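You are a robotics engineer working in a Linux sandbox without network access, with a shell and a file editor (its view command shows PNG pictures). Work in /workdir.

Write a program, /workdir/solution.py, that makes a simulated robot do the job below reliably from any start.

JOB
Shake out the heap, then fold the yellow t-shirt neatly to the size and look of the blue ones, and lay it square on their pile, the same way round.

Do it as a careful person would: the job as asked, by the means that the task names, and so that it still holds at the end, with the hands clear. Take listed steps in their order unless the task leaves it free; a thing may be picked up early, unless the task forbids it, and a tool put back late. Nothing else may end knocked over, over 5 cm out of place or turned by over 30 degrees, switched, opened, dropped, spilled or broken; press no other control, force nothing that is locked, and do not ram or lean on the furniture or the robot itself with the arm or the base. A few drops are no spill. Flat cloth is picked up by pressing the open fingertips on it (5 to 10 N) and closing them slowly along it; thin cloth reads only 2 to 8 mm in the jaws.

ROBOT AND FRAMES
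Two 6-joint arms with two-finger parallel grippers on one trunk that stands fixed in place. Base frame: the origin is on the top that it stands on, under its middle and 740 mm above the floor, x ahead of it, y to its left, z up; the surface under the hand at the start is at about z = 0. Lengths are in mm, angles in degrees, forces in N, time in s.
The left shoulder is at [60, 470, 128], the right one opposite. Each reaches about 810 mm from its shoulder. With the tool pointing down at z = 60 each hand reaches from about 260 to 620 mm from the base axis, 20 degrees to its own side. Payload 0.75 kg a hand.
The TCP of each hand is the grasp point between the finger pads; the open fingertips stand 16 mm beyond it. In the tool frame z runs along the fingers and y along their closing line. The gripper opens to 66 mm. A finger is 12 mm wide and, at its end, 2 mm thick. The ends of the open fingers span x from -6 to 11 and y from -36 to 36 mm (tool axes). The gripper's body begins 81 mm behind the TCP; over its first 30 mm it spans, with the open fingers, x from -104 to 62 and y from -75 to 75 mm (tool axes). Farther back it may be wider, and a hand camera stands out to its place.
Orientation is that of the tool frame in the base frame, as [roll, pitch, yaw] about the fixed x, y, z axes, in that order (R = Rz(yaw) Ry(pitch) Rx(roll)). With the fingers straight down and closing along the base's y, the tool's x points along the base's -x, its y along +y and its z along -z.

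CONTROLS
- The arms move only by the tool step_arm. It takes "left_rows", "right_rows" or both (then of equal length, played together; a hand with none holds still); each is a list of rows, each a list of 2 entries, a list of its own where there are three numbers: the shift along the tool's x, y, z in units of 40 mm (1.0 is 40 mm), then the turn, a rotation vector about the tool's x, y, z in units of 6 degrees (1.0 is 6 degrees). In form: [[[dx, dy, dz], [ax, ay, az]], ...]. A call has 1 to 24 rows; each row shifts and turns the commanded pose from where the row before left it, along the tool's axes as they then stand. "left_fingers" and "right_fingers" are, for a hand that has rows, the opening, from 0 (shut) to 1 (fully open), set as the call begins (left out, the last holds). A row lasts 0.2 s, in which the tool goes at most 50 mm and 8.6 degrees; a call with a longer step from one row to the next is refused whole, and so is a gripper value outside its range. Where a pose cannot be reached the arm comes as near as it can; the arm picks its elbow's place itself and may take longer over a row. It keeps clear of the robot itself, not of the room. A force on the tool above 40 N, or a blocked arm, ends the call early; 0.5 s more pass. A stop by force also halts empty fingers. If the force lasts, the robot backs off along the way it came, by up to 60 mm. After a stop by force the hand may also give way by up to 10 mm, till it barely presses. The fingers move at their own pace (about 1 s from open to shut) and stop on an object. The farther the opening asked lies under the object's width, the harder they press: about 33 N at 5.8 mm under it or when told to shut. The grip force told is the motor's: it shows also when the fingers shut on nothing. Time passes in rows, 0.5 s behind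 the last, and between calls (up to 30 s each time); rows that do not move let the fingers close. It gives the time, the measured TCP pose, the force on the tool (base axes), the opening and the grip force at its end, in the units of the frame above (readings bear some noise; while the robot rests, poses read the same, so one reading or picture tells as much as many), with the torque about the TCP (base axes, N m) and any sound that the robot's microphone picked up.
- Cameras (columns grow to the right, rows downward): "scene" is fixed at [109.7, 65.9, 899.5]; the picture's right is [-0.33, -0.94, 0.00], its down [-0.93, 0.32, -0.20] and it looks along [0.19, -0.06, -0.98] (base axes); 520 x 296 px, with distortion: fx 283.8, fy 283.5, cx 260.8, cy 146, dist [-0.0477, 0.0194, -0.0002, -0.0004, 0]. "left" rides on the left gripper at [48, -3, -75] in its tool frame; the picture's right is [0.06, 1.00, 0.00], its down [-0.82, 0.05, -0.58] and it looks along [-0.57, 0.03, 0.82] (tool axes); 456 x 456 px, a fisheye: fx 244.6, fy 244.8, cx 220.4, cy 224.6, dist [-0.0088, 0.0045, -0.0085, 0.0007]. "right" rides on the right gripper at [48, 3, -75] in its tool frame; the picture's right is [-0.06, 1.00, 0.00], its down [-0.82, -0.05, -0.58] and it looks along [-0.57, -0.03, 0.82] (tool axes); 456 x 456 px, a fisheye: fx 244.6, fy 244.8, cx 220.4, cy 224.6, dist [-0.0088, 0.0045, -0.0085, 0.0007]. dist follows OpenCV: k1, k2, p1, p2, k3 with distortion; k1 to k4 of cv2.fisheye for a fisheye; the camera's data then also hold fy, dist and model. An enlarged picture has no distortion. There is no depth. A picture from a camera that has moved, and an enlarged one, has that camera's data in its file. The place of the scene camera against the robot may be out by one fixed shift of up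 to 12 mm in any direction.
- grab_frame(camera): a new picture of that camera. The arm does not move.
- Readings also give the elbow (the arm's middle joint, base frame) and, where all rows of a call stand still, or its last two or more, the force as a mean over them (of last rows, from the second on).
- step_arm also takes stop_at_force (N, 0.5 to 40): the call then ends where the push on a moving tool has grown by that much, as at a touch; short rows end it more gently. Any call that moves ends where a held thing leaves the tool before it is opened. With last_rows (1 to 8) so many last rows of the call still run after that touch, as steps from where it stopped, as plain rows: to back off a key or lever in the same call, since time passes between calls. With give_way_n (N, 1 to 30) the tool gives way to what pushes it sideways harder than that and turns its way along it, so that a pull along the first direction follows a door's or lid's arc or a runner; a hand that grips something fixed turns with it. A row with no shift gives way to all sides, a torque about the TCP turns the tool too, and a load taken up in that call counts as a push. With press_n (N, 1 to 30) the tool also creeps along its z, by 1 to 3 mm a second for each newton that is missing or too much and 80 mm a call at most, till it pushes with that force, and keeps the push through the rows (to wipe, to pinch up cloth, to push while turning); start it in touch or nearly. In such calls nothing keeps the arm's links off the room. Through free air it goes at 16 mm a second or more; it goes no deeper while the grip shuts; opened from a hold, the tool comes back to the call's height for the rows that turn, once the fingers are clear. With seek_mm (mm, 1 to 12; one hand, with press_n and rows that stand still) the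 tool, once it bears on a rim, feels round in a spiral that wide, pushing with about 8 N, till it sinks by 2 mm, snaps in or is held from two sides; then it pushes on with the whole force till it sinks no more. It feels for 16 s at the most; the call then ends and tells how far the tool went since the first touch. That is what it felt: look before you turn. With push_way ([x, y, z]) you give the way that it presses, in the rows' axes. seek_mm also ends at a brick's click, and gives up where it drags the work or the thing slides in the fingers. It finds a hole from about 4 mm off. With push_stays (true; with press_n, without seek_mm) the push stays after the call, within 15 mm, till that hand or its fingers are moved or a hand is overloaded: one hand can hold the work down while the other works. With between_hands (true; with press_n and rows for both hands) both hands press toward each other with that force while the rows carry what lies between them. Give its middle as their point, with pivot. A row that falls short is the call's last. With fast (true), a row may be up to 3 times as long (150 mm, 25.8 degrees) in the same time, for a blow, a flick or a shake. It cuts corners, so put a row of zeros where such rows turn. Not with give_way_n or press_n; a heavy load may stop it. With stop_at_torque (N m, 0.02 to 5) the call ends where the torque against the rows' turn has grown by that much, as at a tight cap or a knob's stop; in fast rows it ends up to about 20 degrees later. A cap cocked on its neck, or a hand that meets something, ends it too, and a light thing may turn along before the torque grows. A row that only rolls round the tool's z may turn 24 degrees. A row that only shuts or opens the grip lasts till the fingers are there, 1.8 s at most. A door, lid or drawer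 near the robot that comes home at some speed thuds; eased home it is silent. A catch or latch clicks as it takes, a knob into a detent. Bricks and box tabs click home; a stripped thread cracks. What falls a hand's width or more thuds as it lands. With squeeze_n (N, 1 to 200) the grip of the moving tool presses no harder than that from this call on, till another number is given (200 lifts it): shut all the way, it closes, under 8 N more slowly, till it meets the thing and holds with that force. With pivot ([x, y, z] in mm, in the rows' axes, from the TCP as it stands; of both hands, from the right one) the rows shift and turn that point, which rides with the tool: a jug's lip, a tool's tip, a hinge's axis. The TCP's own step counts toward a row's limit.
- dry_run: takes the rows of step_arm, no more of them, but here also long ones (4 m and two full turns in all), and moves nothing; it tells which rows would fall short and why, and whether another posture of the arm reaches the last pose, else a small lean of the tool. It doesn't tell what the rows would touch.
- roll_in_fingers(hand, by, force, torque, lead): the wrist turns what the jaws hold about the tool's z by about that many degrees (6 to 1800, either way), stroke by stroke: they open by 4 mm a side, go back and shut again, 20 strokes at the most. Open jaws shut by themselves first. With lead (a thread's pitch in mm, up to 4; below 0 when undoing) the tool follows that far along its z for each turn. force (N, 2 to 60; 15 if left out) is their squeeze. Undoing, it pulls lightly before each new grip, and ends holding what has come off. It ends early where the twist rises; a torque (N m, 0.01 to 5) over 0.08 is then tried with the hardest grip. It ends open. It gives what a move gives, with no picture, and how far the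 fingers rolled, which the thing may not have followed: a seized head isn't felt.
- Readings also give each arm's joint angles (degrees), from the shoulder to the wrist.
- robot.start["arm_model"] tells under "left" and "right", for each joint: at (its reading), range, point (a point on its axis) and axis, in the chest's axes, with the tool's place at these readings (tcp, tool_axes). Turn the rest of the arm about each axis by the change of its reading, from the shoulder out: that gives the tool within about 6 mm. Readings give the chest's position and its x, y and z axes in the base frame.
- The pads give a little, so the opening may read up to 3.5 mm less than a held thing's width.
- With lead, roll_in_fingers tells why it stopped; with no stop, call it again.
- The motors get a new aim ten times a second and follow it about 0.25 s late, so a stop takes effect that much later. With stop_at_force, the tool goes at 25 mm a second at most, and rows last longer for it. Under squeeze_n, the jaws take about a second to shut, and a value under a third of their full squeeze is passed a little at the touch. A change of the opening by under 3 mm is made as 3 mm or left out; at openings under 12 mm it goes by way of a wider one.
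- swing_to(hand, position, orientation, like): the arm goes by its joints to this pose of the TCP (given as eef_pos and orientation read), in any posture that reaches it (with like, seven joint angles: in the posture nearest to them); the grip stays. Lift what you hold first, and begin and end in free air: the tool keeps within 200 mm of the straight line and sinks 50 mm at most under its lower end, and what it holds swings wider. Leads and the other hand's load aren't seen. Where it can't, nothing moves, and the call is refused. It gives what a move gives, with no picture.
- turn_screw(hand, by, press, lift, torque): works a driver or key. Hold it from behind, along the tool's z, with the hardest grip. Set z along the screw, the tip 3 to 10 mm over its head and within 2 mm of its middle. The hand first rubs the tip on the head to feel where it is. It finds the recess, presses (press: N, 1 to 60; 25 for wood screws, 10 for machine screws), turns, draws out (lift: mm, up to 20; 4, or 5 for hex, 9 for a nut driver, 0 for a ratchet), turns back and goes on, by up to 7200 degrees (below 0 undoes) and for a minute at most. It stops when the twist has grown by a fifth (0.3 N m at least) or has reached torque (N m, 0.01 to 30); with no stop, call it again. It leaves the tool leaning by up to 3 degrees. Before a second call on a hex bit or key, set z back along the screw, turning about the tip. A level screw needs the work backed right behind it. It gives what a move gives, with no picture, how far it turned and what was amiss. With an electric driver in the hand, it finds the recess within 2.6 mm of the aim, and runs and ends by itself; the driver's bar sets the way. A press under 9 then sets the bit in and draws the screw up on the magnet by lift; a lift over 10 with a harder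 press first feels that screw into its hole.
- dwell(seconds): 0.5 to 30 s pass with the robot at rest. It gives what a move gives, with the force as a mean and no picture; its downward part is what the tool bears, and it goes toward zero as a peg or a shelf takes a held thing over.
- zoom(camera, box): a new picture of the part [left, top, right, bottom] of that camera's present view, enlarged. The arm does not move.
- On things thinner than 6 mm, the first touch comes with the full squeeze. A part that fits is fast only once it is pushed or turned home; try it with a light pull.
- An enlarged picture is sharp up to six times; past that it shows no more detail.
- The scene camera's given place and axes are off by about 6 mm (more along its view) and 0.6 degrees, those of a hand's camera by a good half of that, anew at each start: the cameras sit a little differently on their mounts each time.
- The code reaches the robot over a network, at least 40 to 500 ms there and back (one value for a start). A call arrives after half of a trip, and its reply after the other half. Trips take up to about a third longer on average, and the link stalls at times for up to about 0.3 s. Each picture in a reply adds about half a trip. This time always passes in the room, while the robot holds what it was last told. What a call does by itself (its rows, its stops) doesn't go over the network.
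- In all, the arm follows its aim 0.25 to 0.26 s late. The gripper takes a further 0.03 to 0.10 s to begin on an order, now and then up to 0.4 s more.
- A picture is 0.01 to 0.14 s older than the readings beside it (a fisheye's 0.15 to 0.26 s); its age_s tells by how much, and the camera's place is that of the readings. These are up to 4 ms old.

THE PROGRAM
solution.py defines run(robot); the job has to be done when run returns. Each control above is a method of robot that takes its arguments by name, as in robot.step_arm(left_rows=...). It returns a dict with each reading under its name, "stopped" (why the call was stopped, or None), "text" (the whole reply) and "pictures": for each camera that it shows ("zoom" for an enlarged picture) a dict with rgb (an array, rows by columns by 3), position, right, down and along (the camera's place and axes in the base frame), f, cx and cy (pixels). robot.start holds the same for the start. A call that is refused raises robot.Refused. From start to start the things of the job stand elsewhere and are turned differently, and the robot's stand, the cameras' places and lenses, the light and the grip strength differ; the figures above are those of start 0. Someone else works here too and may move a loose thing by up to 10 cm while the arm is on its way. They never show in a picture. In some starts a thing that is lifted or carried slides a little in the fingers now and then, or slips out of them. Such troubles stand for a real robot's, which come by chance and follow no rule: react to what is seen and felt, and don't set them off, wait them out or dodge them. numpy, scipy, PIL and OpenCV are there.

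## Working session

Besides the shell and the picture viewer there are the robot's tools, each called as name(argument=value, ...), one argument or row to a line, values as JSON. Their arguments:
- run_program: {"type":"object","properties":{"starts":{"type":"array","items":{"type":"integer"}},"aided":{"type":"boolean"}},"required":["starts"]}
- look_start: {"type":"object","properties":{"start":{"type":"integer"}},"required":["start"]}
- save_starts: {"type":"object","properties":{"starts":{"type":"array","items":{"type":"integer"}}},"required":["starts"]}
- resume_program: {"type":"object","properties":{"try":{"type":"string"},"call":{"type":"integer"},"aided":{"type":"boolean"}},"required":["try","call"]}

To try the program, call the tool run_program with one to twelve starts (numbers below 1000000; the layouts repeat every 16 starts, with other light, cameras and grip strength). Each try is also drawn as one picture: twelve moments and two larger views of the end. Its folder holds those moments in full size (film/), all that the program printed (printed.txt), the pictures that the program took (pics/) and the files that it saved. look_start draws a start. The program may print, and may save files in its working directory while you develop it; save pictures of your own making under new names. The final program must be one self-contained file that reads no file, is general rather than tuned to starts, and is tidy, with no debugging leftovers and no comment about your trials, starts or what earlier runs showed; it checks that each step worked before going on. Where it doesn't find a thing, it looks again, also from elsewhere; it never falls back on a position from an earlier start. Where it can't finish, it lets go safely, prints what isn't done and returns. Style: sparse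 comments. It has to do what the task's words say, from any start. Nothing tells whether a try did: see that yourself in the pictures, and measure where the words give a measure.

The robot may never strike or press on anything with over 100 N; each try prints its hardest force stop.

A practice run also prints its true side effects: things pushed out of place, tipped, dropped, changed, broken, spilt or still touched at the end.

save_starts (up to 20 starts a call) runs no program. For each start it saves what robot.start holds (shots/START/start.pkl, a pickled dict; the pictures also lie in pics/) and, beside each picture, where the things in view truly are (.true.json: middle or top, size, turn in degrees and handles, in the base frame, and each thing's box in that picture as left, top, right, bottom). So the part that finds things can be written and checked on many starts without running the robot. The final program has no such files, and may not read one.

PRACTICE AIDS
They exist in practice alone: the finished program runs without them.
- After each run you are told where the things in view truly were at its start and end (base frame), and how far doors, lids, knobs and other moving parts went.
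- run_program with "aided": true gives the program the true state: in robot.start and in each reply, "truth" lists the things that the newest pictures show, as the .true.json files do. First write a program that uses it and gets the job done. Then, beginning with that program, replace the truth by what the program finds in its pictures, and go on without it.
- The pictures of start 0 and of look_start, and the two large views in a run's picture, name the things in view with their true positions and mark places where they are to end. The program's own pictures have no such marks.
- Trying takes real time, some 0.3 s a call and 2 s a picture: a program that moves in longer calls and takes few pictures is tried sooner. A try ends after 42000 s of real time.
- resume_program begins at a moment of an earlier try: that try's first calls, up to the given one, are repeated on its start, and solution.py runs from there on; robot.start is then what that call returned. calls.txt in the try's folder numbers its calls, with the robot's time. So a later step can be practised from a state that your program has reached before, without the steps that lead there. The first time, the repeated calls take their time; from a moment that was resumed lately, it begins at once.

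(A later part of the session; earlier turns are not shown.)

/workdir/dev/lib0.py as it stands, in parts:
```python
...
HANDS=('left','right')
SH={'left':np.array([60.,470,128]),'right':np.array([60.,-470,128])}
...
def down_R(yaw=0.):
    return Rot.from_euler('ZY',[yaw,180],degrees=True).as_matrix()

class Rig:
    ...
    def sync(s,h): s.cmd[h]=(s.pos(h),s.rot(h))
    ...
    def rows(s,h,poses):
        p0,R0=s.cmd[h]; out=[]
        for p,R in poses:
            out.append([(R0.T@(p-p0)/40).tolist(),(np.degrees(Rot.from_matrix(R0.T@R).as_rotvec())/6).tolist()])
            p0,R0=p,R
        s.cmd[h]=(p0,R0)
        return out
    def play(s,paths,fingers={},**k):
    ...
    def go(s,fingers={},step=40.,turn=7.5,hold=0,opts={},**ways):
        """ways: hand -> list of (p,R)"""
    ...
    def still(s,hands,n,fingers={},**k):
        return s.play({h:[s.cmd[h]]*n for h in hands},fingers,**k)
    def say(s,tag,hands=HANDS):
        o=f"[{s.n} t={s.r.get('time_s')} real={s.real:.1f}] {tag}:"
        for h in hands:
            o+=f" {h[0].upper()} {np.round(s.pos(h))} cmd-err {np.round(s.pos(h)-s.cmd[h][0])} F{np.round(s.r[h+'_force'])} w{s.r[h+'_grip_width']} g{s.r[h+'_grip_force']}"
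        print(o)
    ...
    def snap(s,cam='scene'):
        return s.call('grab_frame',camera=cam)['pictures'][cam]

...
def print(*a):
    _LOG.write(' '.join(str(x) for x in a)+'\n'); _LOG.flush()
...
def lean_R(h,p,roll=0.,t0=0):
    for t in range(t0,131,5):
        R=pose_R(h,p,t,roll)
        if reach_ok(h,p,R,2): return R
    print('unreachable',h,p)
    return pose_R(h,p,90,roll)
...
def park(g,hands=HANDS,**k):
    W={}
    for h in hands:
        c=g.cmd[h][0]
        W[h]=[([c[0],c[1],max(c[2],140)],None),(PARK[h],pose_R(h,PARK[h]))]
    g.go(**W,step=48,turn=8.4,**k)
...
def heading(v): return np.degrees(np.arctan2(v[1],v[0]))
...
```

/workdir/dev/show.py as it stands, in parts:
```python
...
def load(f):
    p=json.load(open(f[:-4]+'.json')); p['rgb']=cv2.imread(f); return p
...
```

View /workdir/tmp/m.png

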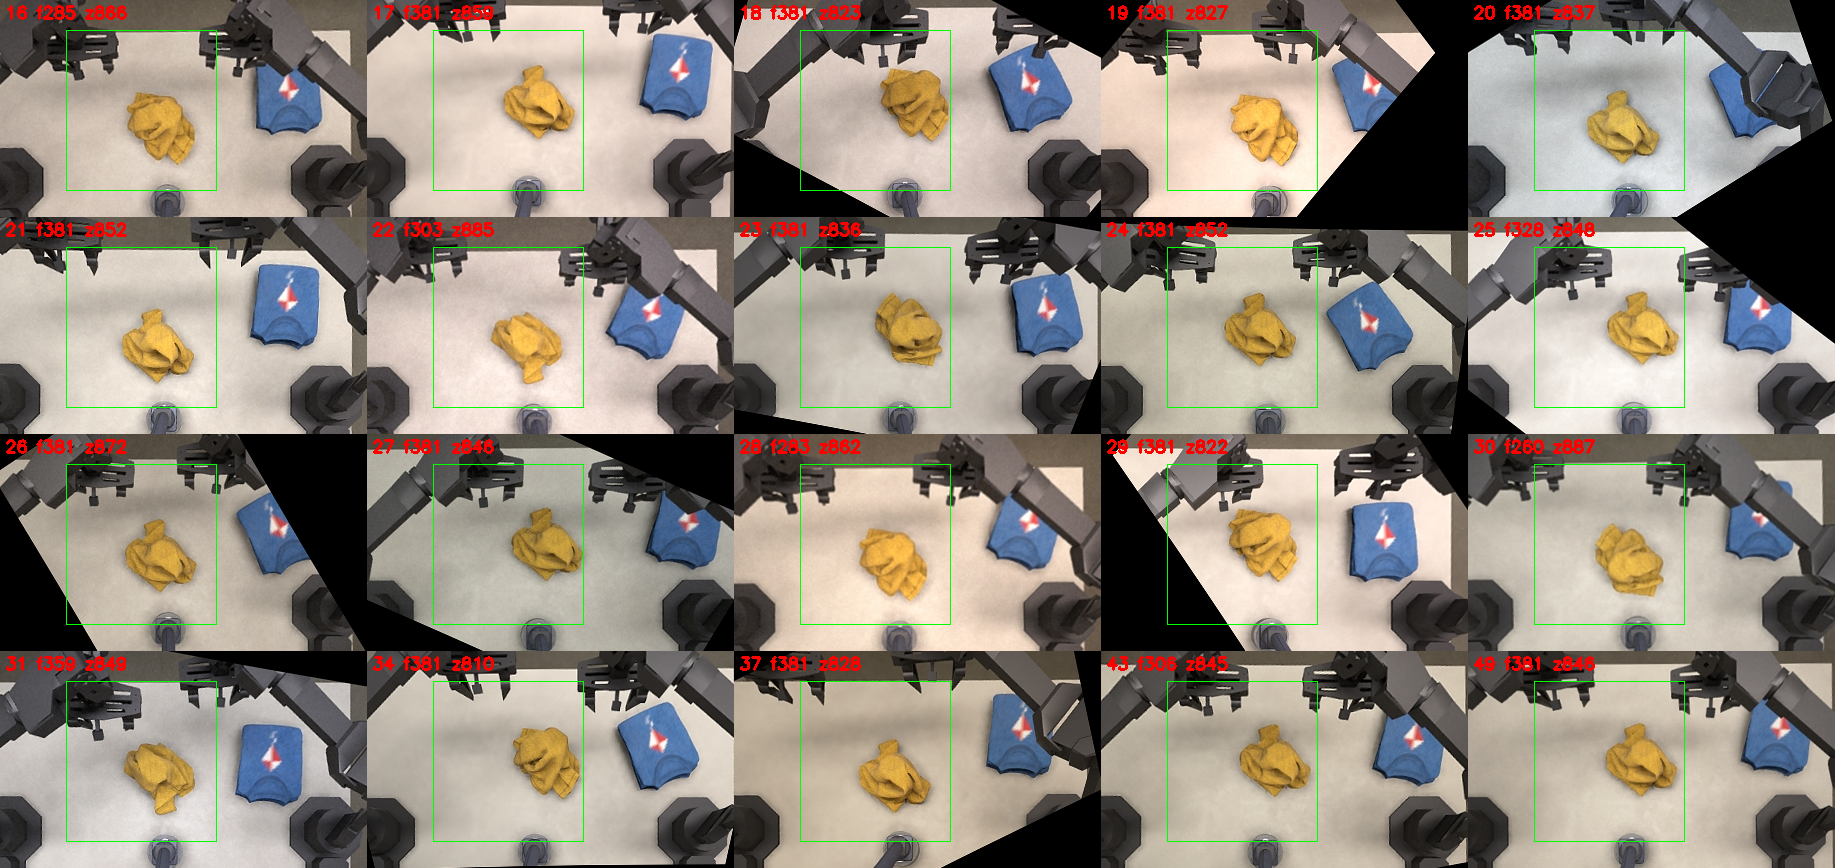

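```bash
cd /workdir; ls; ls dev; ls runs | tail -30; cat dev/cam.py; cat dev/lib0.py
```

```text
dev
pics
runs
shots
solution.py
start0
tmp
cam.py
e1.py
e2.py
e3.py
e4.py
e5.py
e6.py
e7.py
lib0.py
sheet.py
show.py
002_start1
003_start0
004_start0
005_start0
006_start0
006_start1
006_start10
006_start11
006_start2
006_start3
006_start4
006_start5
006_start6
006_start7
006_start8
006_start9
007_start0
007_start1
007_start14
007_start2
007_start3
007_start6
008_start7
009_start7
011_start7
import numpy as np, cv2
def project(p, P):
    P=np.asarray(P,float)
    d=P-np.asarray(p['position'],float)
    x=d@np.asarray(p['right']); y=d@np.asarray(p['down']); z=d@np.asarray(p['along'])
    f=p['f']; fy=p.get('fy',f); k=p.get('dist')
    if p.get('model')=='fisheye':
        r=np.hypot(x,y)+1e-9; th=np.arctan2(r,z)
        td=th*(1+k[0]*th**2+k[1]*th**4+k[2]*th**6+k[3]*th**8)
        u=x/r*td; v=y/r*td; ok=th<1.25
    else:
        zz=np.maximum(z,1e-3); u=x/zz; v=y/zz; ok=z>1
        if k is not None and len(k):
            r2=u*u+v*v; ok&=r2<2.5
            g=1+k[0]*r2+k[1]*r2*r2+k[4]*r2**3
            u,v=u*g+2*k[2]*u*v+k[3]*(r2+2*u*u), v*g+k[2]*(r2+2*v*v)+2*k[3]*u*v
    return np.stack([u*f+p['cx'],v*fy+p['cy']],-1),ok
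def top(p,x0=-450,x1=650,y0=-750,y1=950,res=2.0,z=0):
    xs=np.arange(x1,x0,-res); ys=np.arange(y1,y0,-res)
    X,Y=np.meshgrid(xs,ys,indexing='ij')
    uv,ok=project(p,np.stack([X,Y,np.full_like(X,z)],-1))
    uv[~ok]=-10
    return cv2.remap(p['rgb'],uv[...,0].astype('f4'),uv[...,1].astype('f4'),cv2.INTER_CUBIC)
import time, pickle
import numpy as np, cv2
from scipy.spatial.transform import Rotation as Rot, Slerp

HANDS=('left','right')
SH={'left':np.array([60.,470,128]),'right':np.array([60.,-470,128])}
L1,L2,L3=305.9,300.,200.
def unit(v):
    v=np.asarray(v,float); return v/(np.linalg.norm(v)+1e-12)
def joints(hand,p,R):
    d=np.asarray(p,float)-L3*R[:,2]-SH[hand]
    az=np.arctan2(d[1],d[0]); rho=np.hypot(d[0],d[1]); D=np.hypot(rho,d[2])
    c=(L1*L1+D*D-L2*L2)/(2*L1*D)
    a=np.arccos(np.clip(c,-1,1)); e1=np.arctan2(d[2],rho)+a
    el=np.arctan2(d[2]-L1*np.sin(e1),rho-L1*np.cos(e1))
    q2=90-np.degrees(e1)-11.3; q4=90-q2-np.degrees(el)
    f=np.array([np.cos(el)*np.cos(az),np.cos(el)*np.sin(az),np.sin(el)])
    n=np.array([-np.sin(az),np.cos(az),0]); u=np.cross(f,n)
    z=R[:,2]; q6=np.arccos(np.clip(z@f,-1,1)); q5=np.arctan2(z@n,-z@u)
    if abs(q5)>np.pi/2+0.3: q5-=np.sign(q5)*np.pi; q6=-q6
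    n2=n*np.cos(q5)+u*np.sin(q5)
    q7=np.arctan2(np.cross(n2,R[:,1])@z,n2@R[:,1])
    return dict(D=D,az=np.degrees(az),q2=q2,q4=q4,q5=np.degrees(q5),q6=np.degrees(q6),q7=np.degrees(q7))
def pose_R(hand,p,tilt=0.,roll=0.):
    """tool leaning outward by tilt in the arm's plane, rolled about its own axis"""
    d=np.asarray(p,float)-SH[hand]; az=np.degrees(np.arctan2(d[1],d[0]))
    return Rot.from_euler('ZYZ',[az,180-tilt,roll],degrees=True).as_matrix()
def down_R(yaw=0.):
    return Rot.from_euler('ZY',[yaw,180],degrees=True).as_matrix()

class Rig:
    def __init__(s,robot):
        s.robot=robot; s.r=dict(robot.start); s.cmd={}
        for h in HANDS: s.sync(h)
        s.n=0
    def pos(s,h): return np.array(s.r[h+'_eef_pos'],float)
    def rot(s,h): return Rot.from_euler('xyz',s.r[h+'_orientation'],degrees=True).as_matrix()
    def sync(s,h): s.cmd[h]=(s.pos(h),s.rot(h))
    def call(s,name,**k):
        t=time.time(); r=getattr(s.robot,name)(**k); s.n+=1
        s.r.update({a:b for a,b in r.items() if b is not None}); s.r['stopped']=r.get('stopped')
        s.real=time.time()-t
        return r
    def rows(s,h,poses):
        p0,R0=s.cmd[h]; out=[]
        for p,R in poses:
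            out.append([(R0.T@(p-p0)/40).tolist(),(np.degrees(Rot.from_matrix(R0.T@R).as_rotvec())/6).tolist()])
            p0,R0=p,R
        s.cmd[h]=(p0,R0)
        return out
    def play(s,paths,fingers={},**k):
        n=len(next(iter(paths.values())))
        for i in range(0,n,24):
            a=dict(k)
            for h,ps in paths.items():
                a[h+'_rows']=s.rows(h,ps[i:i+24])
                if h in fingers: a[h+'_fingers']=fingers[h]
            r=s.call('step_arm',**a)
            if r.get('stopped') or 'press_n' in k:
                for h in paths: s.sync(h)
                if r.get('stopped'): print('  stopped:',r['stopped']); break
        return r
    def go(s,fingers={},step=40.,turn=7.5,hold=0,opts={},**ways):
        """ways: hand -> list of (p,R)"""
        ways={h:(w if isinstance(w,list) else [w]) for h,w in ways.items()}
        m=max(len(w) for w in ways.values()); paths={h:[] for h in ways}; cur={h:s.cmd[h] for h in ways}
        for i in range(m):
            tg={h:w[min(i,len(w)-1)] for h,w in ways.items()}
            tg={h:(np.asarray(t[0],float),cur[h][1] if t[1] is None else t[1]) for h,t in tg.items()}
            n=1
            for h in ways:
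                n=max(n,np.linalg.norm(tg[h][0]-cur[h][0])/step,np.degrees(Rot.from_matrix(cur[h][1].T@tg[h][1]).magnitude())/turn)
            n=int(np.ceil(n))
            for h in ways:
                rv=Rot.from_matrix(cur[h][1].T@tg[h][1]).as_rotvec()
                for j in range(1,n+1):
                    paths[h].append((cur[h][0]+(tg[h][0]-cur[h][0])*j/n,cur[h][1]@Rot.from_rotvec(rv*j/n).as_matrix()))
            cur=tg
        for h in ways: paths[h]+=[paths[h][-1]]*hold
        return s.play(paths,fingers,**opts)
    def still(s,hands,n,fingers={},**k):
        return s.play({h:[s.cmd[h]]*n for h in hands},fingers,**k)
    def say(s,tag,hands=HANDS):
        o=f"[{s.n} t={s.r.get('time_s')} real={s.real:.1f}] {tag}:"
        for h in hands:
            o+=f" {h[0].upper()} {np.round(s.pos(h))} cmd-err {np.round(s.pos(h)-s.cmd[h][0])} F{np.round(s.r[h+'_force'])} w{s.r[h+'_grip_width']} g{s.r[h+'_grip_force']}"
        print(o)
    def truth(s):
        for t in s.r.get('truth',[]):
            if 'yellow' in t['name']: print('    truth',{k:t[k] for k in ('own_corners','neck','lies_open','top_z') if k in t})
    def snap(s,cam='scene'):
        return s.call('grab_frame',camera=cam)['pictures'][cam]

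import os
_LOG=open('log.txt','a')
def print(*a):
    _LOG.write(' '.join(str(x) for x in a)+'\n'); _LOG.flush()
def reach_ok(h,p,R,m=0):
    q=joints(h,p,R)
    return 200<q['D']<597-m and -100<q['q2']<67 and -100<q['q6']<121 and abs(q['q7'])<165 and abs(q['q5'])<100
def tool_R(phi,tilt):
    """closing line horizontal at heading phi; fingers lean toward heading phi-90 by tilt"""
    return Rot.from_euler('ZY',[phi-90,180-tilt],degrees=True).as_matrix()
def best_R(h,p,phi=None,tol=0,tmax=45,near=None,tpref=0):
    p=np.asarray(p,float); d=p-SH[h]; az=np.degrees(np.arctan2(d[1],d[0])); best=None
    if phi is None: phi=az+90; tol=0
    for dp in np.arange(-tol,tol+1,10):
        for fl in (0,180):
            for t in range(-30,tmax+1,5):
                R=tool_R(phi+dp+fl,t)
                if not reach_ok(h,p,R): continue
                q=joints(h,p,R)
                c=abs(t-tpref)+0.7*abs(dp)+0.1*abs(q['q7'])+0.1*abs(q['q5'])
                if near is not None: c+=0.3*np.degrees(Rot.from_matrix(near.T@R).magnitude())
                if best is None or c<best[0]: best=(c,R)
    return None if best is None else best[1]
def lean_R(h,p,roll=0.,t0=0):
    for t in range(t0,131,5):
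        R=pose_R(h,p,t,roll)
        if reach_ok(h,p,R,2): return R
    print('unreachable',h,p)
    return pose_R(h,p,90,roll)
def tip_off(R):
    return R@np.array([2.5,0,16.])
def tcp_for(R,xy,z=0.):
    """TCP that puts the fingertips' lowest edge on (xy,z)"""
    low=max((R@np.array([x,0,16.]) for x in (-6,11)),key=lambda v:-v[2])
    o=tip_off(R)
    return np.array([xy[0]-o[0],xy[1]-o[1],z-low[2]])
def zoom_xy(g,pic,x0,x1,y0,y1):
    P=np.array([[x,y,0] for x in (x0,x1) for y in (y0,y1)],float)
    uv,_=project(pic,P); a=uv.min(0); b=uv.max(0)
    box=[max(0,int(a[0])),max(0,int(a[1])),min(520,int(b[0])),min(296,int(b[1]))]
    return g.call('zoom',camera='scene',box=box)['pictures']['zoom']
def yellow(g):
    return [t for t in g.r['truth'] if 'yellow' in t['name']][0]
def pinch(g,opening=.65,force=6,high=110,**T):
    """T: hand -> (xy,R)"""
    W={}
    for h,(xy,R) in T.items():
        p=tcp_for(R,xy); c=g.cmd[h][0]
        W[h]=[([c[0],c[1],max(c[2],high)],None),(p+[0,0,high-16],R),(p+[0,0,10],R)]
    g.go(**W,fingers={h:opening for h in T},step=48); g.say('low',T)
    g.still(T,7,press_n=force); g.say('press',T)
    g.still(T,5,{h:0 for h in T},press_n=force); g.say('shut',T)
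PARK={'left':np.array([260,470,200.]),'right':np.array([260,-470,230.])}
def park(g,hands=HANDS,**k):
    W={}
    for h in hands:
        c=g.cmd[h][0]
        W[h]=[([c[0],c[1],max(c[2],140)],None),(PARK[h],pose_R(h,PARK[h]))]
    g.go(**W,step=48,turn=8.4,**k)
def scene0(g):
    return g.snap('scene')
def resumed(robot):
    g=Rig.__new__(Rig); g.robot=robot; g.r={}; g.n=0; g.cmd={}
    g.call('dwell',seconds=0.5); g.sync('left'); g.sync('right')
    return g
def two(c,ang,z,w):
    d=np.array([np.cos(np.radians(ang)),np.sin(np.radians(ang)),0])*w; c=np.array([*c,z],float)
    return c+d,c-d
def ways(L):
    W={h:[] for h in HANDS}
    for a in L:
        for h,p in zip(HANDS,two(*a)): W[h].append((p,lean_R(h,p)))
    return W
def heading(v): return np.degrees(np.arctan2(v[1],v[0]))
def dirv(a): return np.array([np.cos(np.radians(a)),np.sin(np.radians(a))])
def yaw_of(R):
    """yaw of the upright tool nearest to R"""
    z=R[:,2]; ax=np.cross(z,[0,0,-1.]); n=np.linalg.norm(ax)
    U=R if n<1e-6 else Rot.from_rotvec(ax/n*np.arccos(-z[2])).as_matrix()@R
    return heading(-U[:,0])
def lean(h,p,yaw,t0=0):
    az=heading(np.asarray(p,float)-SH[h]); roll=np.clip((az-yaw+180)%360-180,-150,150)
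    return lean_R(h,p,roll,t0)
def route(g,pts,yaws,**k):
    """pts: hand -> list of fingertip places; yaws: hand -> yaw"""
    W={}
    for h,L in pts.items():
        W[h]=[]
        for p in L:
            p=np.array(p,float); R=lean(h,p+[0,0,14],yaws[h]); R=lean(h,p-tip_off(R),yaws[h]); W[h].append((p-tip_off(R),R))
    return g.go(**W,step=48,turn=8.4,**k)
SHUT={'left':0,'right':0}
```

```bash
cd /workdir; cat dev/e7.py; cat dev/sheet.py dev/show.py
```

```text
def side_lay(g,S,H,us,vs,shake):
    """right hand takes the sleeve at S, left the hem corner at H; lays toward the robot"""
    pinch(g,opening=.6,left=(H,best_R('left',[*H,16],0,40)),right=(S,best_R('right',[*S,16],0,40)))
    a0=heading(H-S); uh,vh=146,428; a1=heading([us-uh,vh-vs])
    yaws={h:yaw_of(g.cmd[h][1])+a1-a0 for h in HANDS}
    y0=-140; ys,yh=y0+vs,y0+vh-8
    def both(L): return {'right':[(x-us,ys,z+(us-uh)*min(1,z/300)) for x,z in L],'left':[(x-uh,yh,z) for x,z in L]}
    xm=(S[0]+H[0])/2+160
    route(g,both([(xm,120),(600,300),(670,430)]),yaws,fingers=SHUT); g.say('hang'); g.truth()
    if shake:
        P={h:[] for h in HANDS}
        for dx in (-60,-120,-60,20,40,-20,-100,-60,0,0):
            for h in HANDS: P[h].append((g.cmd[h][0]+[dx,0,-abs(dx)*.3],g.cmd[h][1]))
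        g.play(P,fast=True); g.say('shaken'); g.truth()
    xc=270
    route(g,both([(650,370),(560,250),(450,130),(370,55),(320,22),(xc,15)]),yaws); g.say('laid'); g.truth()
    return yaws,xc,ys,yh
def letgo(g,hands=HANDS):
    g.still(hands,1,{h:.45 for h in hands}); park(g,hands)
def frame(g):
    t=yellow(g); C=np.array(t['own_corners'])[:,:2]; N=np.array(t['neck'][:2]); return C,N
def fold(g,src,dst,yaws,**k):
    pts={}
    for h in src:
        a,b=np.array(src[h][:2]),np.array(dst[h]); r=np.linalg.norm(b-a)/2
        pts[h]=[(*(a+(b-a)*f),18+e*r) for f,e in ((.12,.4),(.35,.72),(.6,.72),(.85,.4),(1,.02))]
    route(g,pts,yaws,**k)
def run(robot):
    g=resumed(robot); sc=scene0(g)
    see=lambda: (g.truth(),zoom_xy(g,sc,30,530,-200,320))
    side_lay(g,np.array([153,-42.]),np.array([205,272.]),182,95,True)
    letgo(g); see()
    C,N=frame(g); v=unit((C[0]+C[1])/2-N); u=np.array([v[1],-v[0]]); O=N-17*v
    us,vs=205,118
    S=O+u*us+v*vs; S=C[3]-u*37-v*2; H=C[0]-u*13-v*13
    yaws,xc,ys,yh=side_lay(g,S,H,us,vs,False)
    g.snap()
    E=94; k=20
    fold(g,{'right':(xc-us,ys),'left':(xc-146,yh)},{'right':(xc-(2*E-us+k),ys),'left':(xc-(2*E-146+k),yh)},yaws); g.say('fold1')
    letgo(g); see()
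    C,N=frame(g); u=np.array([1.,0]); v=np.array([0,1.])
    S=C[2]-u*22+v*3; H=C[1]-u*13-v*13
    pinch(g,opening=.6,left=(H,best_R('left',[*H,16],0,40)),right=(S,best_R('right',[*S,16],0,40)))
    yaws={h:yaw_of(g.cmd[h][1]) for h in HANDS}
    fold(g,{'right':S,'left':H},{'right':S-u*(2*(220-E)-k),'left':H-u*(2*(146-E)-k)},yaws,fingers=SHUT); g.say('fold2')
    letgo(g); see()
    C,N=frame(g); M=(C[0]+C[1])/2; v=unit(M-N); A=N+v*18
    pinch(g,opening=.6,left=(A,best_R('left',[*A,16],0,30)))
    fold(g,{'left':A},{'left':M-v*35},{'left':yaw_of(g.cmd['left'][1])},fingers={'left':0}); g.say('fold3')
    letgo(g,['left']); see()
import sys,glob,cv2,numpy as np,os
def sheet(fs,out='/workdir/tmp/m.png',h=300,W=1900):
    rows=[];row=[];w=0
    for f in fs:
        im=cv2.imread(f); im=cv2.resize(im,(int(im.shape[1]*h/im.shape[0]),h),interpolation=cv2.INTER_AREA)
        cv2.putText(im,os.path.basename(f)[:-4],(4,16),0,0.5,(0,0,255),1,cv2.LINE_AA)
        if w+im.shape[1]>W: rows.append(row);row=[];w=0
        row.append(im);w+=im.shape[1]
    rows.append(row)
    rows=[np.hstack(r) for r in rows]; W=max(r.shape[1] for r in rows)
    cv2.imwrite(out,np.vstack([np.pad(r,((0,0),(0,W-r.shape[1]),(0,0))) for r in rows]))
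if __name__=='__main__':
    d=sys.argv[1]
    if d=='last': d=sorted(glob.glob('/workdir/runs/*'))[-1]
    elif d.isdigit(): d=glob.glob('/workdir/runs/%03d_*'%int(d))[0]
    pat=sys.argv[2] if len(sys.argv)>2 else 'pics/*.png'
    fs=[f for f in sorted(glob.glob(d+'/'+pat)) if '/000_' not in f or 'pics' not in pat]
    h=int(sys.argv[3]) if len(sys.argv)>3 else 300
    if len(sys.argv)>4: fs=eval('fs[%s]'%sys.argv[4])
    print(d,len(fs)); sheet(fs,h=h)
import sys,json,glob,cv2,numpy as np,os
sys.path.insert(0,'/workdir/dev')
from cam import *
def load(f):
    p=json.load(open(f[:-4]+'.json')); p['rgb']=cv2.imread(f); return p
def grid(p,x0=0,x1=550,y0=-220,y1=360,res=1.,z=5):
    im=top(p,x0,x1,y0,y1,res,z)
    for x in range(0,x1,100):
        r=int((x1-x)/res); cv2.line(im,(0,r),(im.shape[1],r),(0,120,0),1); cv2.putText(im,str(x),(2,r),0,.4,(0,0,255))
    for y in range(-600,y1,100):
        c=int((y1-y)/res); cv2.line(im,(c,0),(c,im.shape[0]),(0,120,0),1); cv2.putText(im,str(y),(c,12),0,.4,(0,0,255))
    return im
if __name__=='__main__':
    d=sorted(glob.glob('/workdir/runs/*'))[-1] if sys.argv[1]=='last' else glob.glob('/workdir/runs/'+sys.argv[1]+'*')[0]
    kw=eval('dict(%s)'%sys.argv[2]) if len(sys.argv)>2 else {}
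    ims=[grid(load(f),**kw) for f in sorted(glob.glob(d+'/pics/*zoom.png'))]
    n=max(1,1900//ims[0].shape[1]); n=min(n,len(ims)); ims+=[ims[0]*0]*(-len(ims)%n)
    cv2.imwrite('/workdir/tmp/m2.png',np.vstack([np.hstack(ims[i:i+n]) for i in range(0,len(ims),n)]))
```

View /workdir/start0/pics/000_scene.png

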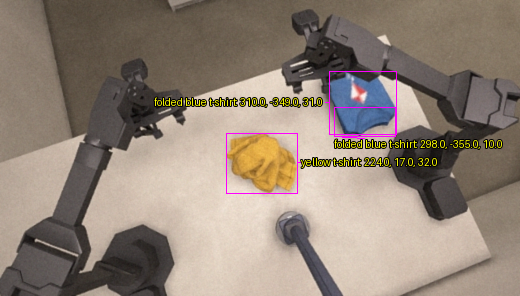

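```bash
cd /workdir; ls runs/011_start7 runs/011_start7/*; cat runs/011_start7/log.txt; cat runs/011_start7/calls.txt | cut -c1-200 | tail -40; python3 dev/show.py 011 res=1.25
```

```text
runs/011_start7/calls.txt
runs/011_start7/film.png
runs/011_start7/log.txt
runs/011_start7/printed.txt
runs/011_start7/solution.py

runs/011_start7:
calls.txt
film
film.png
log.txt
pics
printed.txt
solution.py

runs/011_start7/film:
00_45s.png
01_51s.png
02_58s.png
03_64s.png
04_77s.png
05_84s.png
06_94s.png
07_102s.png
08_115s.png
09_123s.png
10_139s.png
11_139s.png

runs/011_start7/pics:
039_scene.json
039_scene.png
052_zoom.json
052_zoom.png
060_scene.json
060_scene.png
065_zoom.json
065_zoom.png
075_zoom.json
075_zoom.png
084_zoom.json
084_zoom.png
[3 t=55.3 real=5.6] low: L [206. 272.  29.] cmd-err [1. 2. 3.] F[ 1. -0.  2.] w40.1 g0.1 R [159. -41.  27.] cmd-err [ 6. -1.  1.] F[0. 1. 1.] w39.4 g0.1
[4 t=58.0 real=37.0] press: L [207. 270.  18.] cmd-err [0. 0. 0.] F[ 1.  2. 14.] w38.8 g0.1 R [160. -40.  16.] cmd-err [0. 0. 0.] F[ 0.  0. 10.] w39.4 g0.0
[5 t=60.3 real=40.8] shut: L [207. 270.  18.] cmd-err [0. 0. 0.] F[0. 0. 8.] w3.4 g28.0 R [160. -39.  16.] cmd-err [0. 0. 0.] F[0. 2. 8.] w3.7 g27.9
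[6 t=64.1 real=57.7] hang: L [519. 273. 422.] cmd-err [  5.  -8. -21.] F[ 2. -2. -1.] w3.4 g27.7 R [477. -47. 460.] cmd-err [ -0.   6. -14.] F[-7. -7. -7.] w3.4 g28.1
    truth {'own_corners': [[554.0, 291.0, 170.0], [512.0, 287.0, 422.0], [475.0, -35.0, 378.0], [514.0, -10.0, 56.0]], 'neck': [517.0, -93.0, 295.0], 'lies_open': 0.18, 'top_z': 457.0}
[7 t=67.5 real=47.1] shaken: L [516. 277. 430.] cmd-err [  1.  -4. -13.] F[-8.  3. -8.] w3.4 g27.6 R [478. -50. 461.] cmd-err [  2.   3. -13.] F[-9. -7. -9.] w3.4 g28.1
    truth {'own_corners': [[579.0, 300.0, 180.0], [508.0, 292.0, 430.0], [478.0, -37.0, 377.0], [595.0, -12.0, 66.0]], 'neck': [539.0, -98.0, 300.0], 'lies_open': 0.31, 'top_z': 457.0}
[8 t=71.5 real=55.2] laid: L [126. 280.  28.] cmd-err [ 2.  2. -3.] F[ 2. -5. -1.] w3.4 g27.8 R [ 89. -47.  22.] cmd-err [  1.  -5. -11.] F[ 2.  8. -1.] w3.4 g27.9
    truth {'own_corners': [[373.0, 315.0, 2.0], [117.0, 289.0, 33.0], [154.0, -53.0, 1.0], [476.0, 3.0, 2.0]], 'neck': [250.0, -106.0, 2.0], 'lies_open': 0.86, 'top_z': 39.0}
    truth {'own_corners': [[372.0, 315.0, 2.0], [100.0, 287.0, 22.0], [153.0, -53.0, 1.0], [476.0, 3.0, 2.0]], 'neck': [250.0, -106.0, 2.0], 'lies_open': 0.88, 'top_z': 29.0}
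[12 t=81.8 real=3.1] low: L [355. 303. 103.] cmd-err [-4.  4. 77.] F[-6.  3.  0.] w39.4 g0.1 R [432. -16. 100.] cmd-err [ -7. -17.  73.] F[-4. -4.  1.] w39.4 g0.0
[13 t=83.7 real=1.3] press: L [360. 300.  91.] cmd-err [0. 0. 0.] F[ 1. -1.  2.] w39.4 g0.0 R [433. -13.  73.] cmd-err [0. 0. 0.] F[ 9. 10. -1.] w39.4 g0.2
[14 t=86.0 real=1.9] shut: L [360. 300.  76.] cmd-err [0. 0. 0.] F[ 1. -0.  3.] w0.0 g20.3 R [434. -12.  57.] cmd-err [0. 0. 0.] F[10. 13.  0.] w0.0 g19.7
[15 t=89.8 real=2.8] hang: L [517. 275. 426.] cmd-err [  4.  -7. -16.] F[ 3. -3.  1.] w0.0 g20.9 R [444. -39. 507.] cmd-err [-11.  -6.  10.] F[-8. -7. -8.] w0.0 g19.4
    truth {'own_corners': [[372.0, 315.0, 2.0], [100.0, 287.0, 22.0], [153.0, -53.0, 1.0], [476.0, 3.0, 2.0]], 'neck': [250.0, -106.0, 2.0], 'lies_open': 0.88, 'top_z': 29.0}
[16 t=93.9 real=9.1] laid: L [125. 279.  30.] cmd-err [ 2.  1. -1.] F[ 2. -4.  0.] w0.0 g20.1 R [ 87. -21.  46.] cmd-err [21. -2. 12.] F[1. 3. 0.] w0.0 g19.9
    truth {'own_corners': [[372.0, 315.0, 2.0], [98.0, 284.0, 21.0], [153.0, -53.0, 1.0], [476.0, 3.0, 2.0]], 'neck': [250.0, -106.0, 2.0], 'lies_open': 0.88, 'top_z': 27.0}
[18 t=96.6 real=17.1] fold1: L [201. 280.  33.] cmd-err [-6.  2. -2.] F[-4.  3.  0.] w0.0 g20.7 R [283. -22.  51.] cmd-err [15. -2. 15.] F[-4. -7.  1.] w0.0 g19.7
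    truth {'own_corners': [[372.0, 315.0, 2.0], [97.0, 285.0, 20.0], [153.0, -53.0, 1.0], [476.0, 3.0, 2.0]], 'neck': [250.0, -106.0, 2.0], 'lies_open': 0.88, 'top_z': 26.0}
[22 t=106.5 real=5.5] low: L [ 84. 269.  29.] cmd-err [-0. -1.  3.] F[ 0. -1.  2.] w40.1 g0.0 R [151. -48.  43.] cmd-err [20. -1. 17.] F[-1.  2.  2.] w40.1 g0.0
[23 t=108.6 real=23.3] press: L [ 84. 267.  17.] cmd-err [0. 0. 0.] F[-0.  2. 13.] w40.1 g0.0 R [151. -46.  20.] cmd-err [0. 0. 0.] F[-1.  1.  3.] w40.1 g0.0
[24 t=115.0 real=99.9] shut: L [ 85. 266.  18.] cmd-err [0. 0. 0.] F[1. 0. 9.] w0.0 g22.3 R [151. -45.  18.] cmd-err [0. 0. 0.] F[-0. -0.  9.] w3.7 g8.2
[25 t=117.0 real=24.5] fold2: L [ 34. 277.  59.] cmd-err [34.  8. 24.] F[ 1.  4. -2.] w0.0 g21.8 R [ 13. -54. 100.] cmd-err [114.  -6.  64.] F[ 1. -2. -4.] w3.7 g7.6
    truth {'own_corners': [[348.0, 193.0, 2.0], [68.0, 273.0, 10.0], [87.0, -83.0, 1.0], [297.0, -142.0, 2.0]], 'neck': [46.0, -125.0, 2.0], 'lies_open': 0.76, 'top_z': 58.0}
[29 t=127.1 real=41.3] low: L [ 92. -93. 131.] cmd-err [ 39.  18. 105.] F[-1. 10. -1.] w40.1 g0.0
[30 t=129.2 real=22.3] press: L [ 92. -93.  96.] cmd-err [0. 0. 0.] F[  1. -15.   0.] w40.1 g0.1
[31 t=131.4 real=24.0] shut: L [ 92. -92.  81.] cmd-err [0. 0. 0.] F[  2. -17.   1.] w0.0 g22.1
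[32 t=134.1 real=33.3] fold3: L [191. 194.  47.] cmd-err [-3. -5. 10.] F[-1. -1.  2.] w0.0 g21.7 R [ 371. -467.  304.] cmd-err [111.   3.  74.] F[-5. -1. -5.] w29.6 g0.0
    truth {'own_corners': [[348.0, 193.0, 2.0], [68.0, 273.0, 10.0], [87.0, -83.0, 1.0], [297.0, -142.0, 2.0]], 'neck': [46.0, -125.0, 2.0], 'lies_open': 0.76, 'top_z': 58.0}
21 37.6 s step_arm
22 37.8 s grab_frame
23 42.9 s step_arm
24 45.4 s step_arm
25 49.9 s step_arm
26 51.1 s dwell
27 51.2 s grab_frame
28 55.3 s step_arm
29 58.0 s step_arm
30 60.3 s step_arm
31 64.1 s step_arm
32 67.5 s step_arm
33 71.5 s step_arm
34 73.6 s step_arm
35 77.3 s step_arm
36 77.4 s zoom
37 81.8 s step_arm
38 83.7 s step_arm
39 86.0 s step_arm
40 89.8 s step_arm
41 93.9 s step_arm
42 94.0 s grab_frame
43 96.6 s step_arm
44 97.8 s step_arm
45 101.9 s step_arm
46 102.1 s zoom
47 106.5 s step_arm
48 108.6 s step_arm
49 115.0 s step_arm
50 117.0 s step_arm
51 119.0 s step_arm
52 122.7 s step_arm
53 122.9 s zoom
54 127.1 s step_arm
55 129.2 s step_arm
56 131.4 s step_arm
57 134.1 s step_arm
58 135.3 s step_arm
59 138.8 s step_arm
60 138.9 s zoom
```

View /workdir/tmp/m2.png

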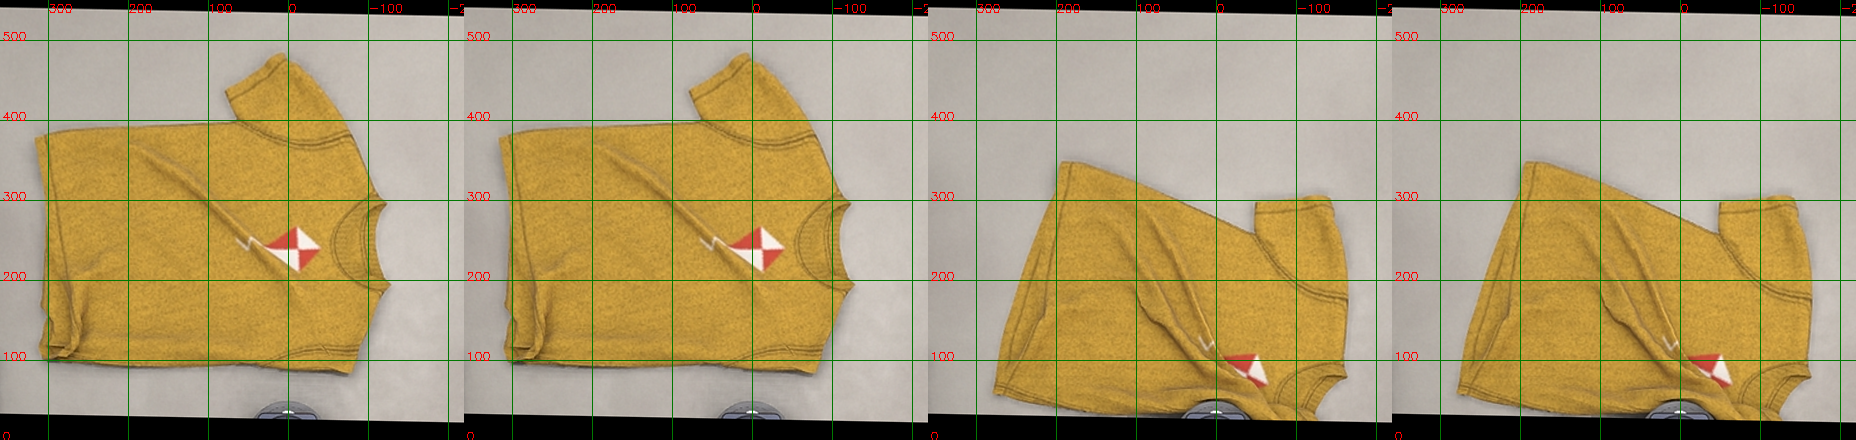

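```bash
cd /workdir; cat > dev/t1.py <<'EOF'
def run(robot):
    g=Rig(robot)
    def keys(r): return {k:v for k,v in r.items() if k not in ('pictures','truth','text') and 'joint' not in k}
    park(g); g.say('parked')
    def dry(h,p,R):
        c=g.cmd[h]; rows=g.rows(h,[(np.array([p[0],p[1],max(p[2],150.)]),R),(np.array(p,float),R)]); g.cmd[h]=c
        return robot.dry_run(**{h+'_rows':rows})
    r=dry('left',[700,-100,20],down_R(0)); print(r['text'],keys(r))
    r=dry('left',[300,200,20],down_R(0)); print(r['text'],keys(r))
    for h,P in (('left',[(40,170),(20,140),(40,110),(70,90),(90,50),(110,0),(130,-60),(160,-100),(60,300),(140,350),(220,470),(0,200)]),('right',[(110,-130),(60,-130),(90,-60),(120,0),(150,80),(180,-400),(170,-300)])):
        for p in P:
            o=[]
            az=heading(np.array([*p,0])-SH[h])
            for roll in (0,60,-60,120,-120):
                t=dry(h,[*p,16],lean_R(h,np.array([*p,16.]),roll))['text']
                o.append(t[:150].replace('\n',' '))
            print(h,p,*[f'\n    {r}: {t}' for r,t in zip((0,60,-60,120,-120),o)])
    r=g.go(left=([760,400,200],None),right=([400,-470,230],None)); print(r['text']); g.say('short')
    r=g.still(HANDS,2); print(r['text']); g.say('still')
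    g.go(left=([560,400,200],None)); g.say('back 200')
    g.sync('left'); g.sync('right')
    R=down_R(0)
    g.go(left=[([330,300,100],R),([330,300,35],R)],fingers={'left':.6}); g.say('low')
    c=g.cmd['left']
    r=g.still(['left'],7,press_n=6); print(r['text']); g.say('press')
    g.still(['left'],2); g.say('still')
    g.still(['left'],1,{'left':0}); g.say('shut plain')
    g.go(left=(g.cmd['left'][0]+[0,0,60],None),fingers={'left':.6}); g.say('up 60')
    g.go(left=(g.cmd['left'][0]+[0,0,-45],None)); g.say('down 45')
    r=g.still(['left'],5,press_n=6,push_stays=True); print(r['text']); g.say('press stays')
    r=g.still(['left'],1,{'left':0},press_n=6); print(r['text']); g.say('shut 1 row press')
    g.go(left=(g.cmd['left'][0]+[0,0,60],None),fingers={'left':.6}); g.say('up 60')
    r=g.play({'left':[(g.cmd['left'][0]+[0,0,-12*i],R) for i in range(1,7)]},stop_at_force=6); print(r['text']); g.say('stop at force')
    g.go(left=(g.cmd['left'][0]+[0,0,60],None)); g.say('up 60')
    pile=[t for t in robot.start['truth'] if 'blue' in t['name']]; print(pile)
    t=max(pile,key=lambda t:t['middle'][2] if 'middle' in t else 0)
    c=np.array(t['middle'][:2]); data=[]
    for dx,z in ((0,260),(0,160),(0,90),(110,160),(110,90)):
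        g.go(right=(np.array([c[0]+dx,c[1],z]),R),hold=2,fingers={'right':.6}); g.say('pile',['right'])
        data.append((dict(keys(g.r)),g.snap('right'),g.r.get('truth')))
    pickle.dump(data,open('pile.pkl','wb'))
EOF
cat dev/cam.py dev/lib0.py dev/t1.py > solution.py; cat shots/0/*scene*.true.json 2>/dev/null | head -c 1500; ls shots/0 shots/0/pics
```

```text
shots/0:
pics
start.pkl

shots/0/pics:
000_left.json
000_left.png
000_left.true.json
000_right.json
000_right.png
000_right.true.json
000_scene.json
000_scene.png
000_scene.true.json
```

```bash
cd /workdir; python3 -c "
import json;print(json.load(open('shots/0/pics/000_scene.true.json')))"
```

```text
{'time_s': 0.0, 'things': [{'name': 'yellow t-shirt', 'centre': [224.0, 17.0, 32.0], 'corners': [[324.0, 88.0, 4.0], [275.0, 118.0, 4.0], [107.0, -31.0, 8.0], [180.0, -82.0, 2.0]], 'top_z': 111.0, 'own_corners': [[220.0, 96.0, 1.0], [228.0, 24.0, 1.0], [126.0, -32.0, 1.0], [301.0, 72.0, 1.0]], 'lies_open': 0.21, 'neck': [202.0, -67.0, 5.0], 'box': [226, 133, 297, 193]}, {'name': 'folded blue t-shirt', 'centre': [310.0, -349.0, 31.0], 'size': [189.0, 229.0, 21.0], 'yaw': 93.0, 'tilt': 0, 'foot_top_z': [21.0, 42.0], 'box': [329, 71, 396, 134]}, {'name': 'folded blue t-shirt', 'centre': [298.0, -355.0, 10.0], 'size': [189.0, 229.0, 21.0], 'yaw': 91.0, 'tilt': 0, 'foot_top_z': [-2.0, 22.0], 'box': [334, 107, 395, 136]}]}
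```

```bash
cd /workdir; sed -i "s/t\['middle'\]\[2\] if 'middle' in t else 0/t['centre'][2]/; s/t\['middle'\]\[:2\]/t['centre'][:2]/" dev/t1.py; cat dev/cam.py dev/lib0.py dev/t1.py > solution.py
```

```text
(no output)
```

run_program(
  starts=[0],
  aided=true,
)

```text
start 0: the program ran to its end; ended at 54 s after 122 calls; force stops 0; side effects: none; picture: runs/012_start0/film.png
truly, at the start (base frame, mm): yellow t-shirt middle [224.0, 17.0, 32.0], its own corners (two of the hem, then the upper outer ends) [[220.0, 96.0, 1.0], [228.0, 24.0, 1.0], [126.0, -32.0, 1.0], [301.0, 72.0, 1.0]], the middle of its top edge [202.0, -67.0, 5.0], 21% lying open; folded blue t-shirt middle [310.0, -349.0, 31.0], turned 93.0 degrees; folded blue t-shirt middle [298.0, -355.0, 10.0], turned 91.0 degrees
truly, at the end (base frame, mm): yellow t-shirt middle [224.0, 17.0, 32.0], its own corners (two of the hem, then the upper outer ends) [[220.0, 96.0, 1.0], [228.0, 24.0, 1.0], [126.0, -32.0, 1.0], [301.0, 72.0, 1.0]], the middle of its top edge [202.0, -67.0, 5.0], 21% lying open; folded blue t-shirt middle [310.0, -349.0, 31.0], turned 93.0 degrees; folded blue t-shirt middle [298.0, -355.0, 10.0], turned 91.0 degrees
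```

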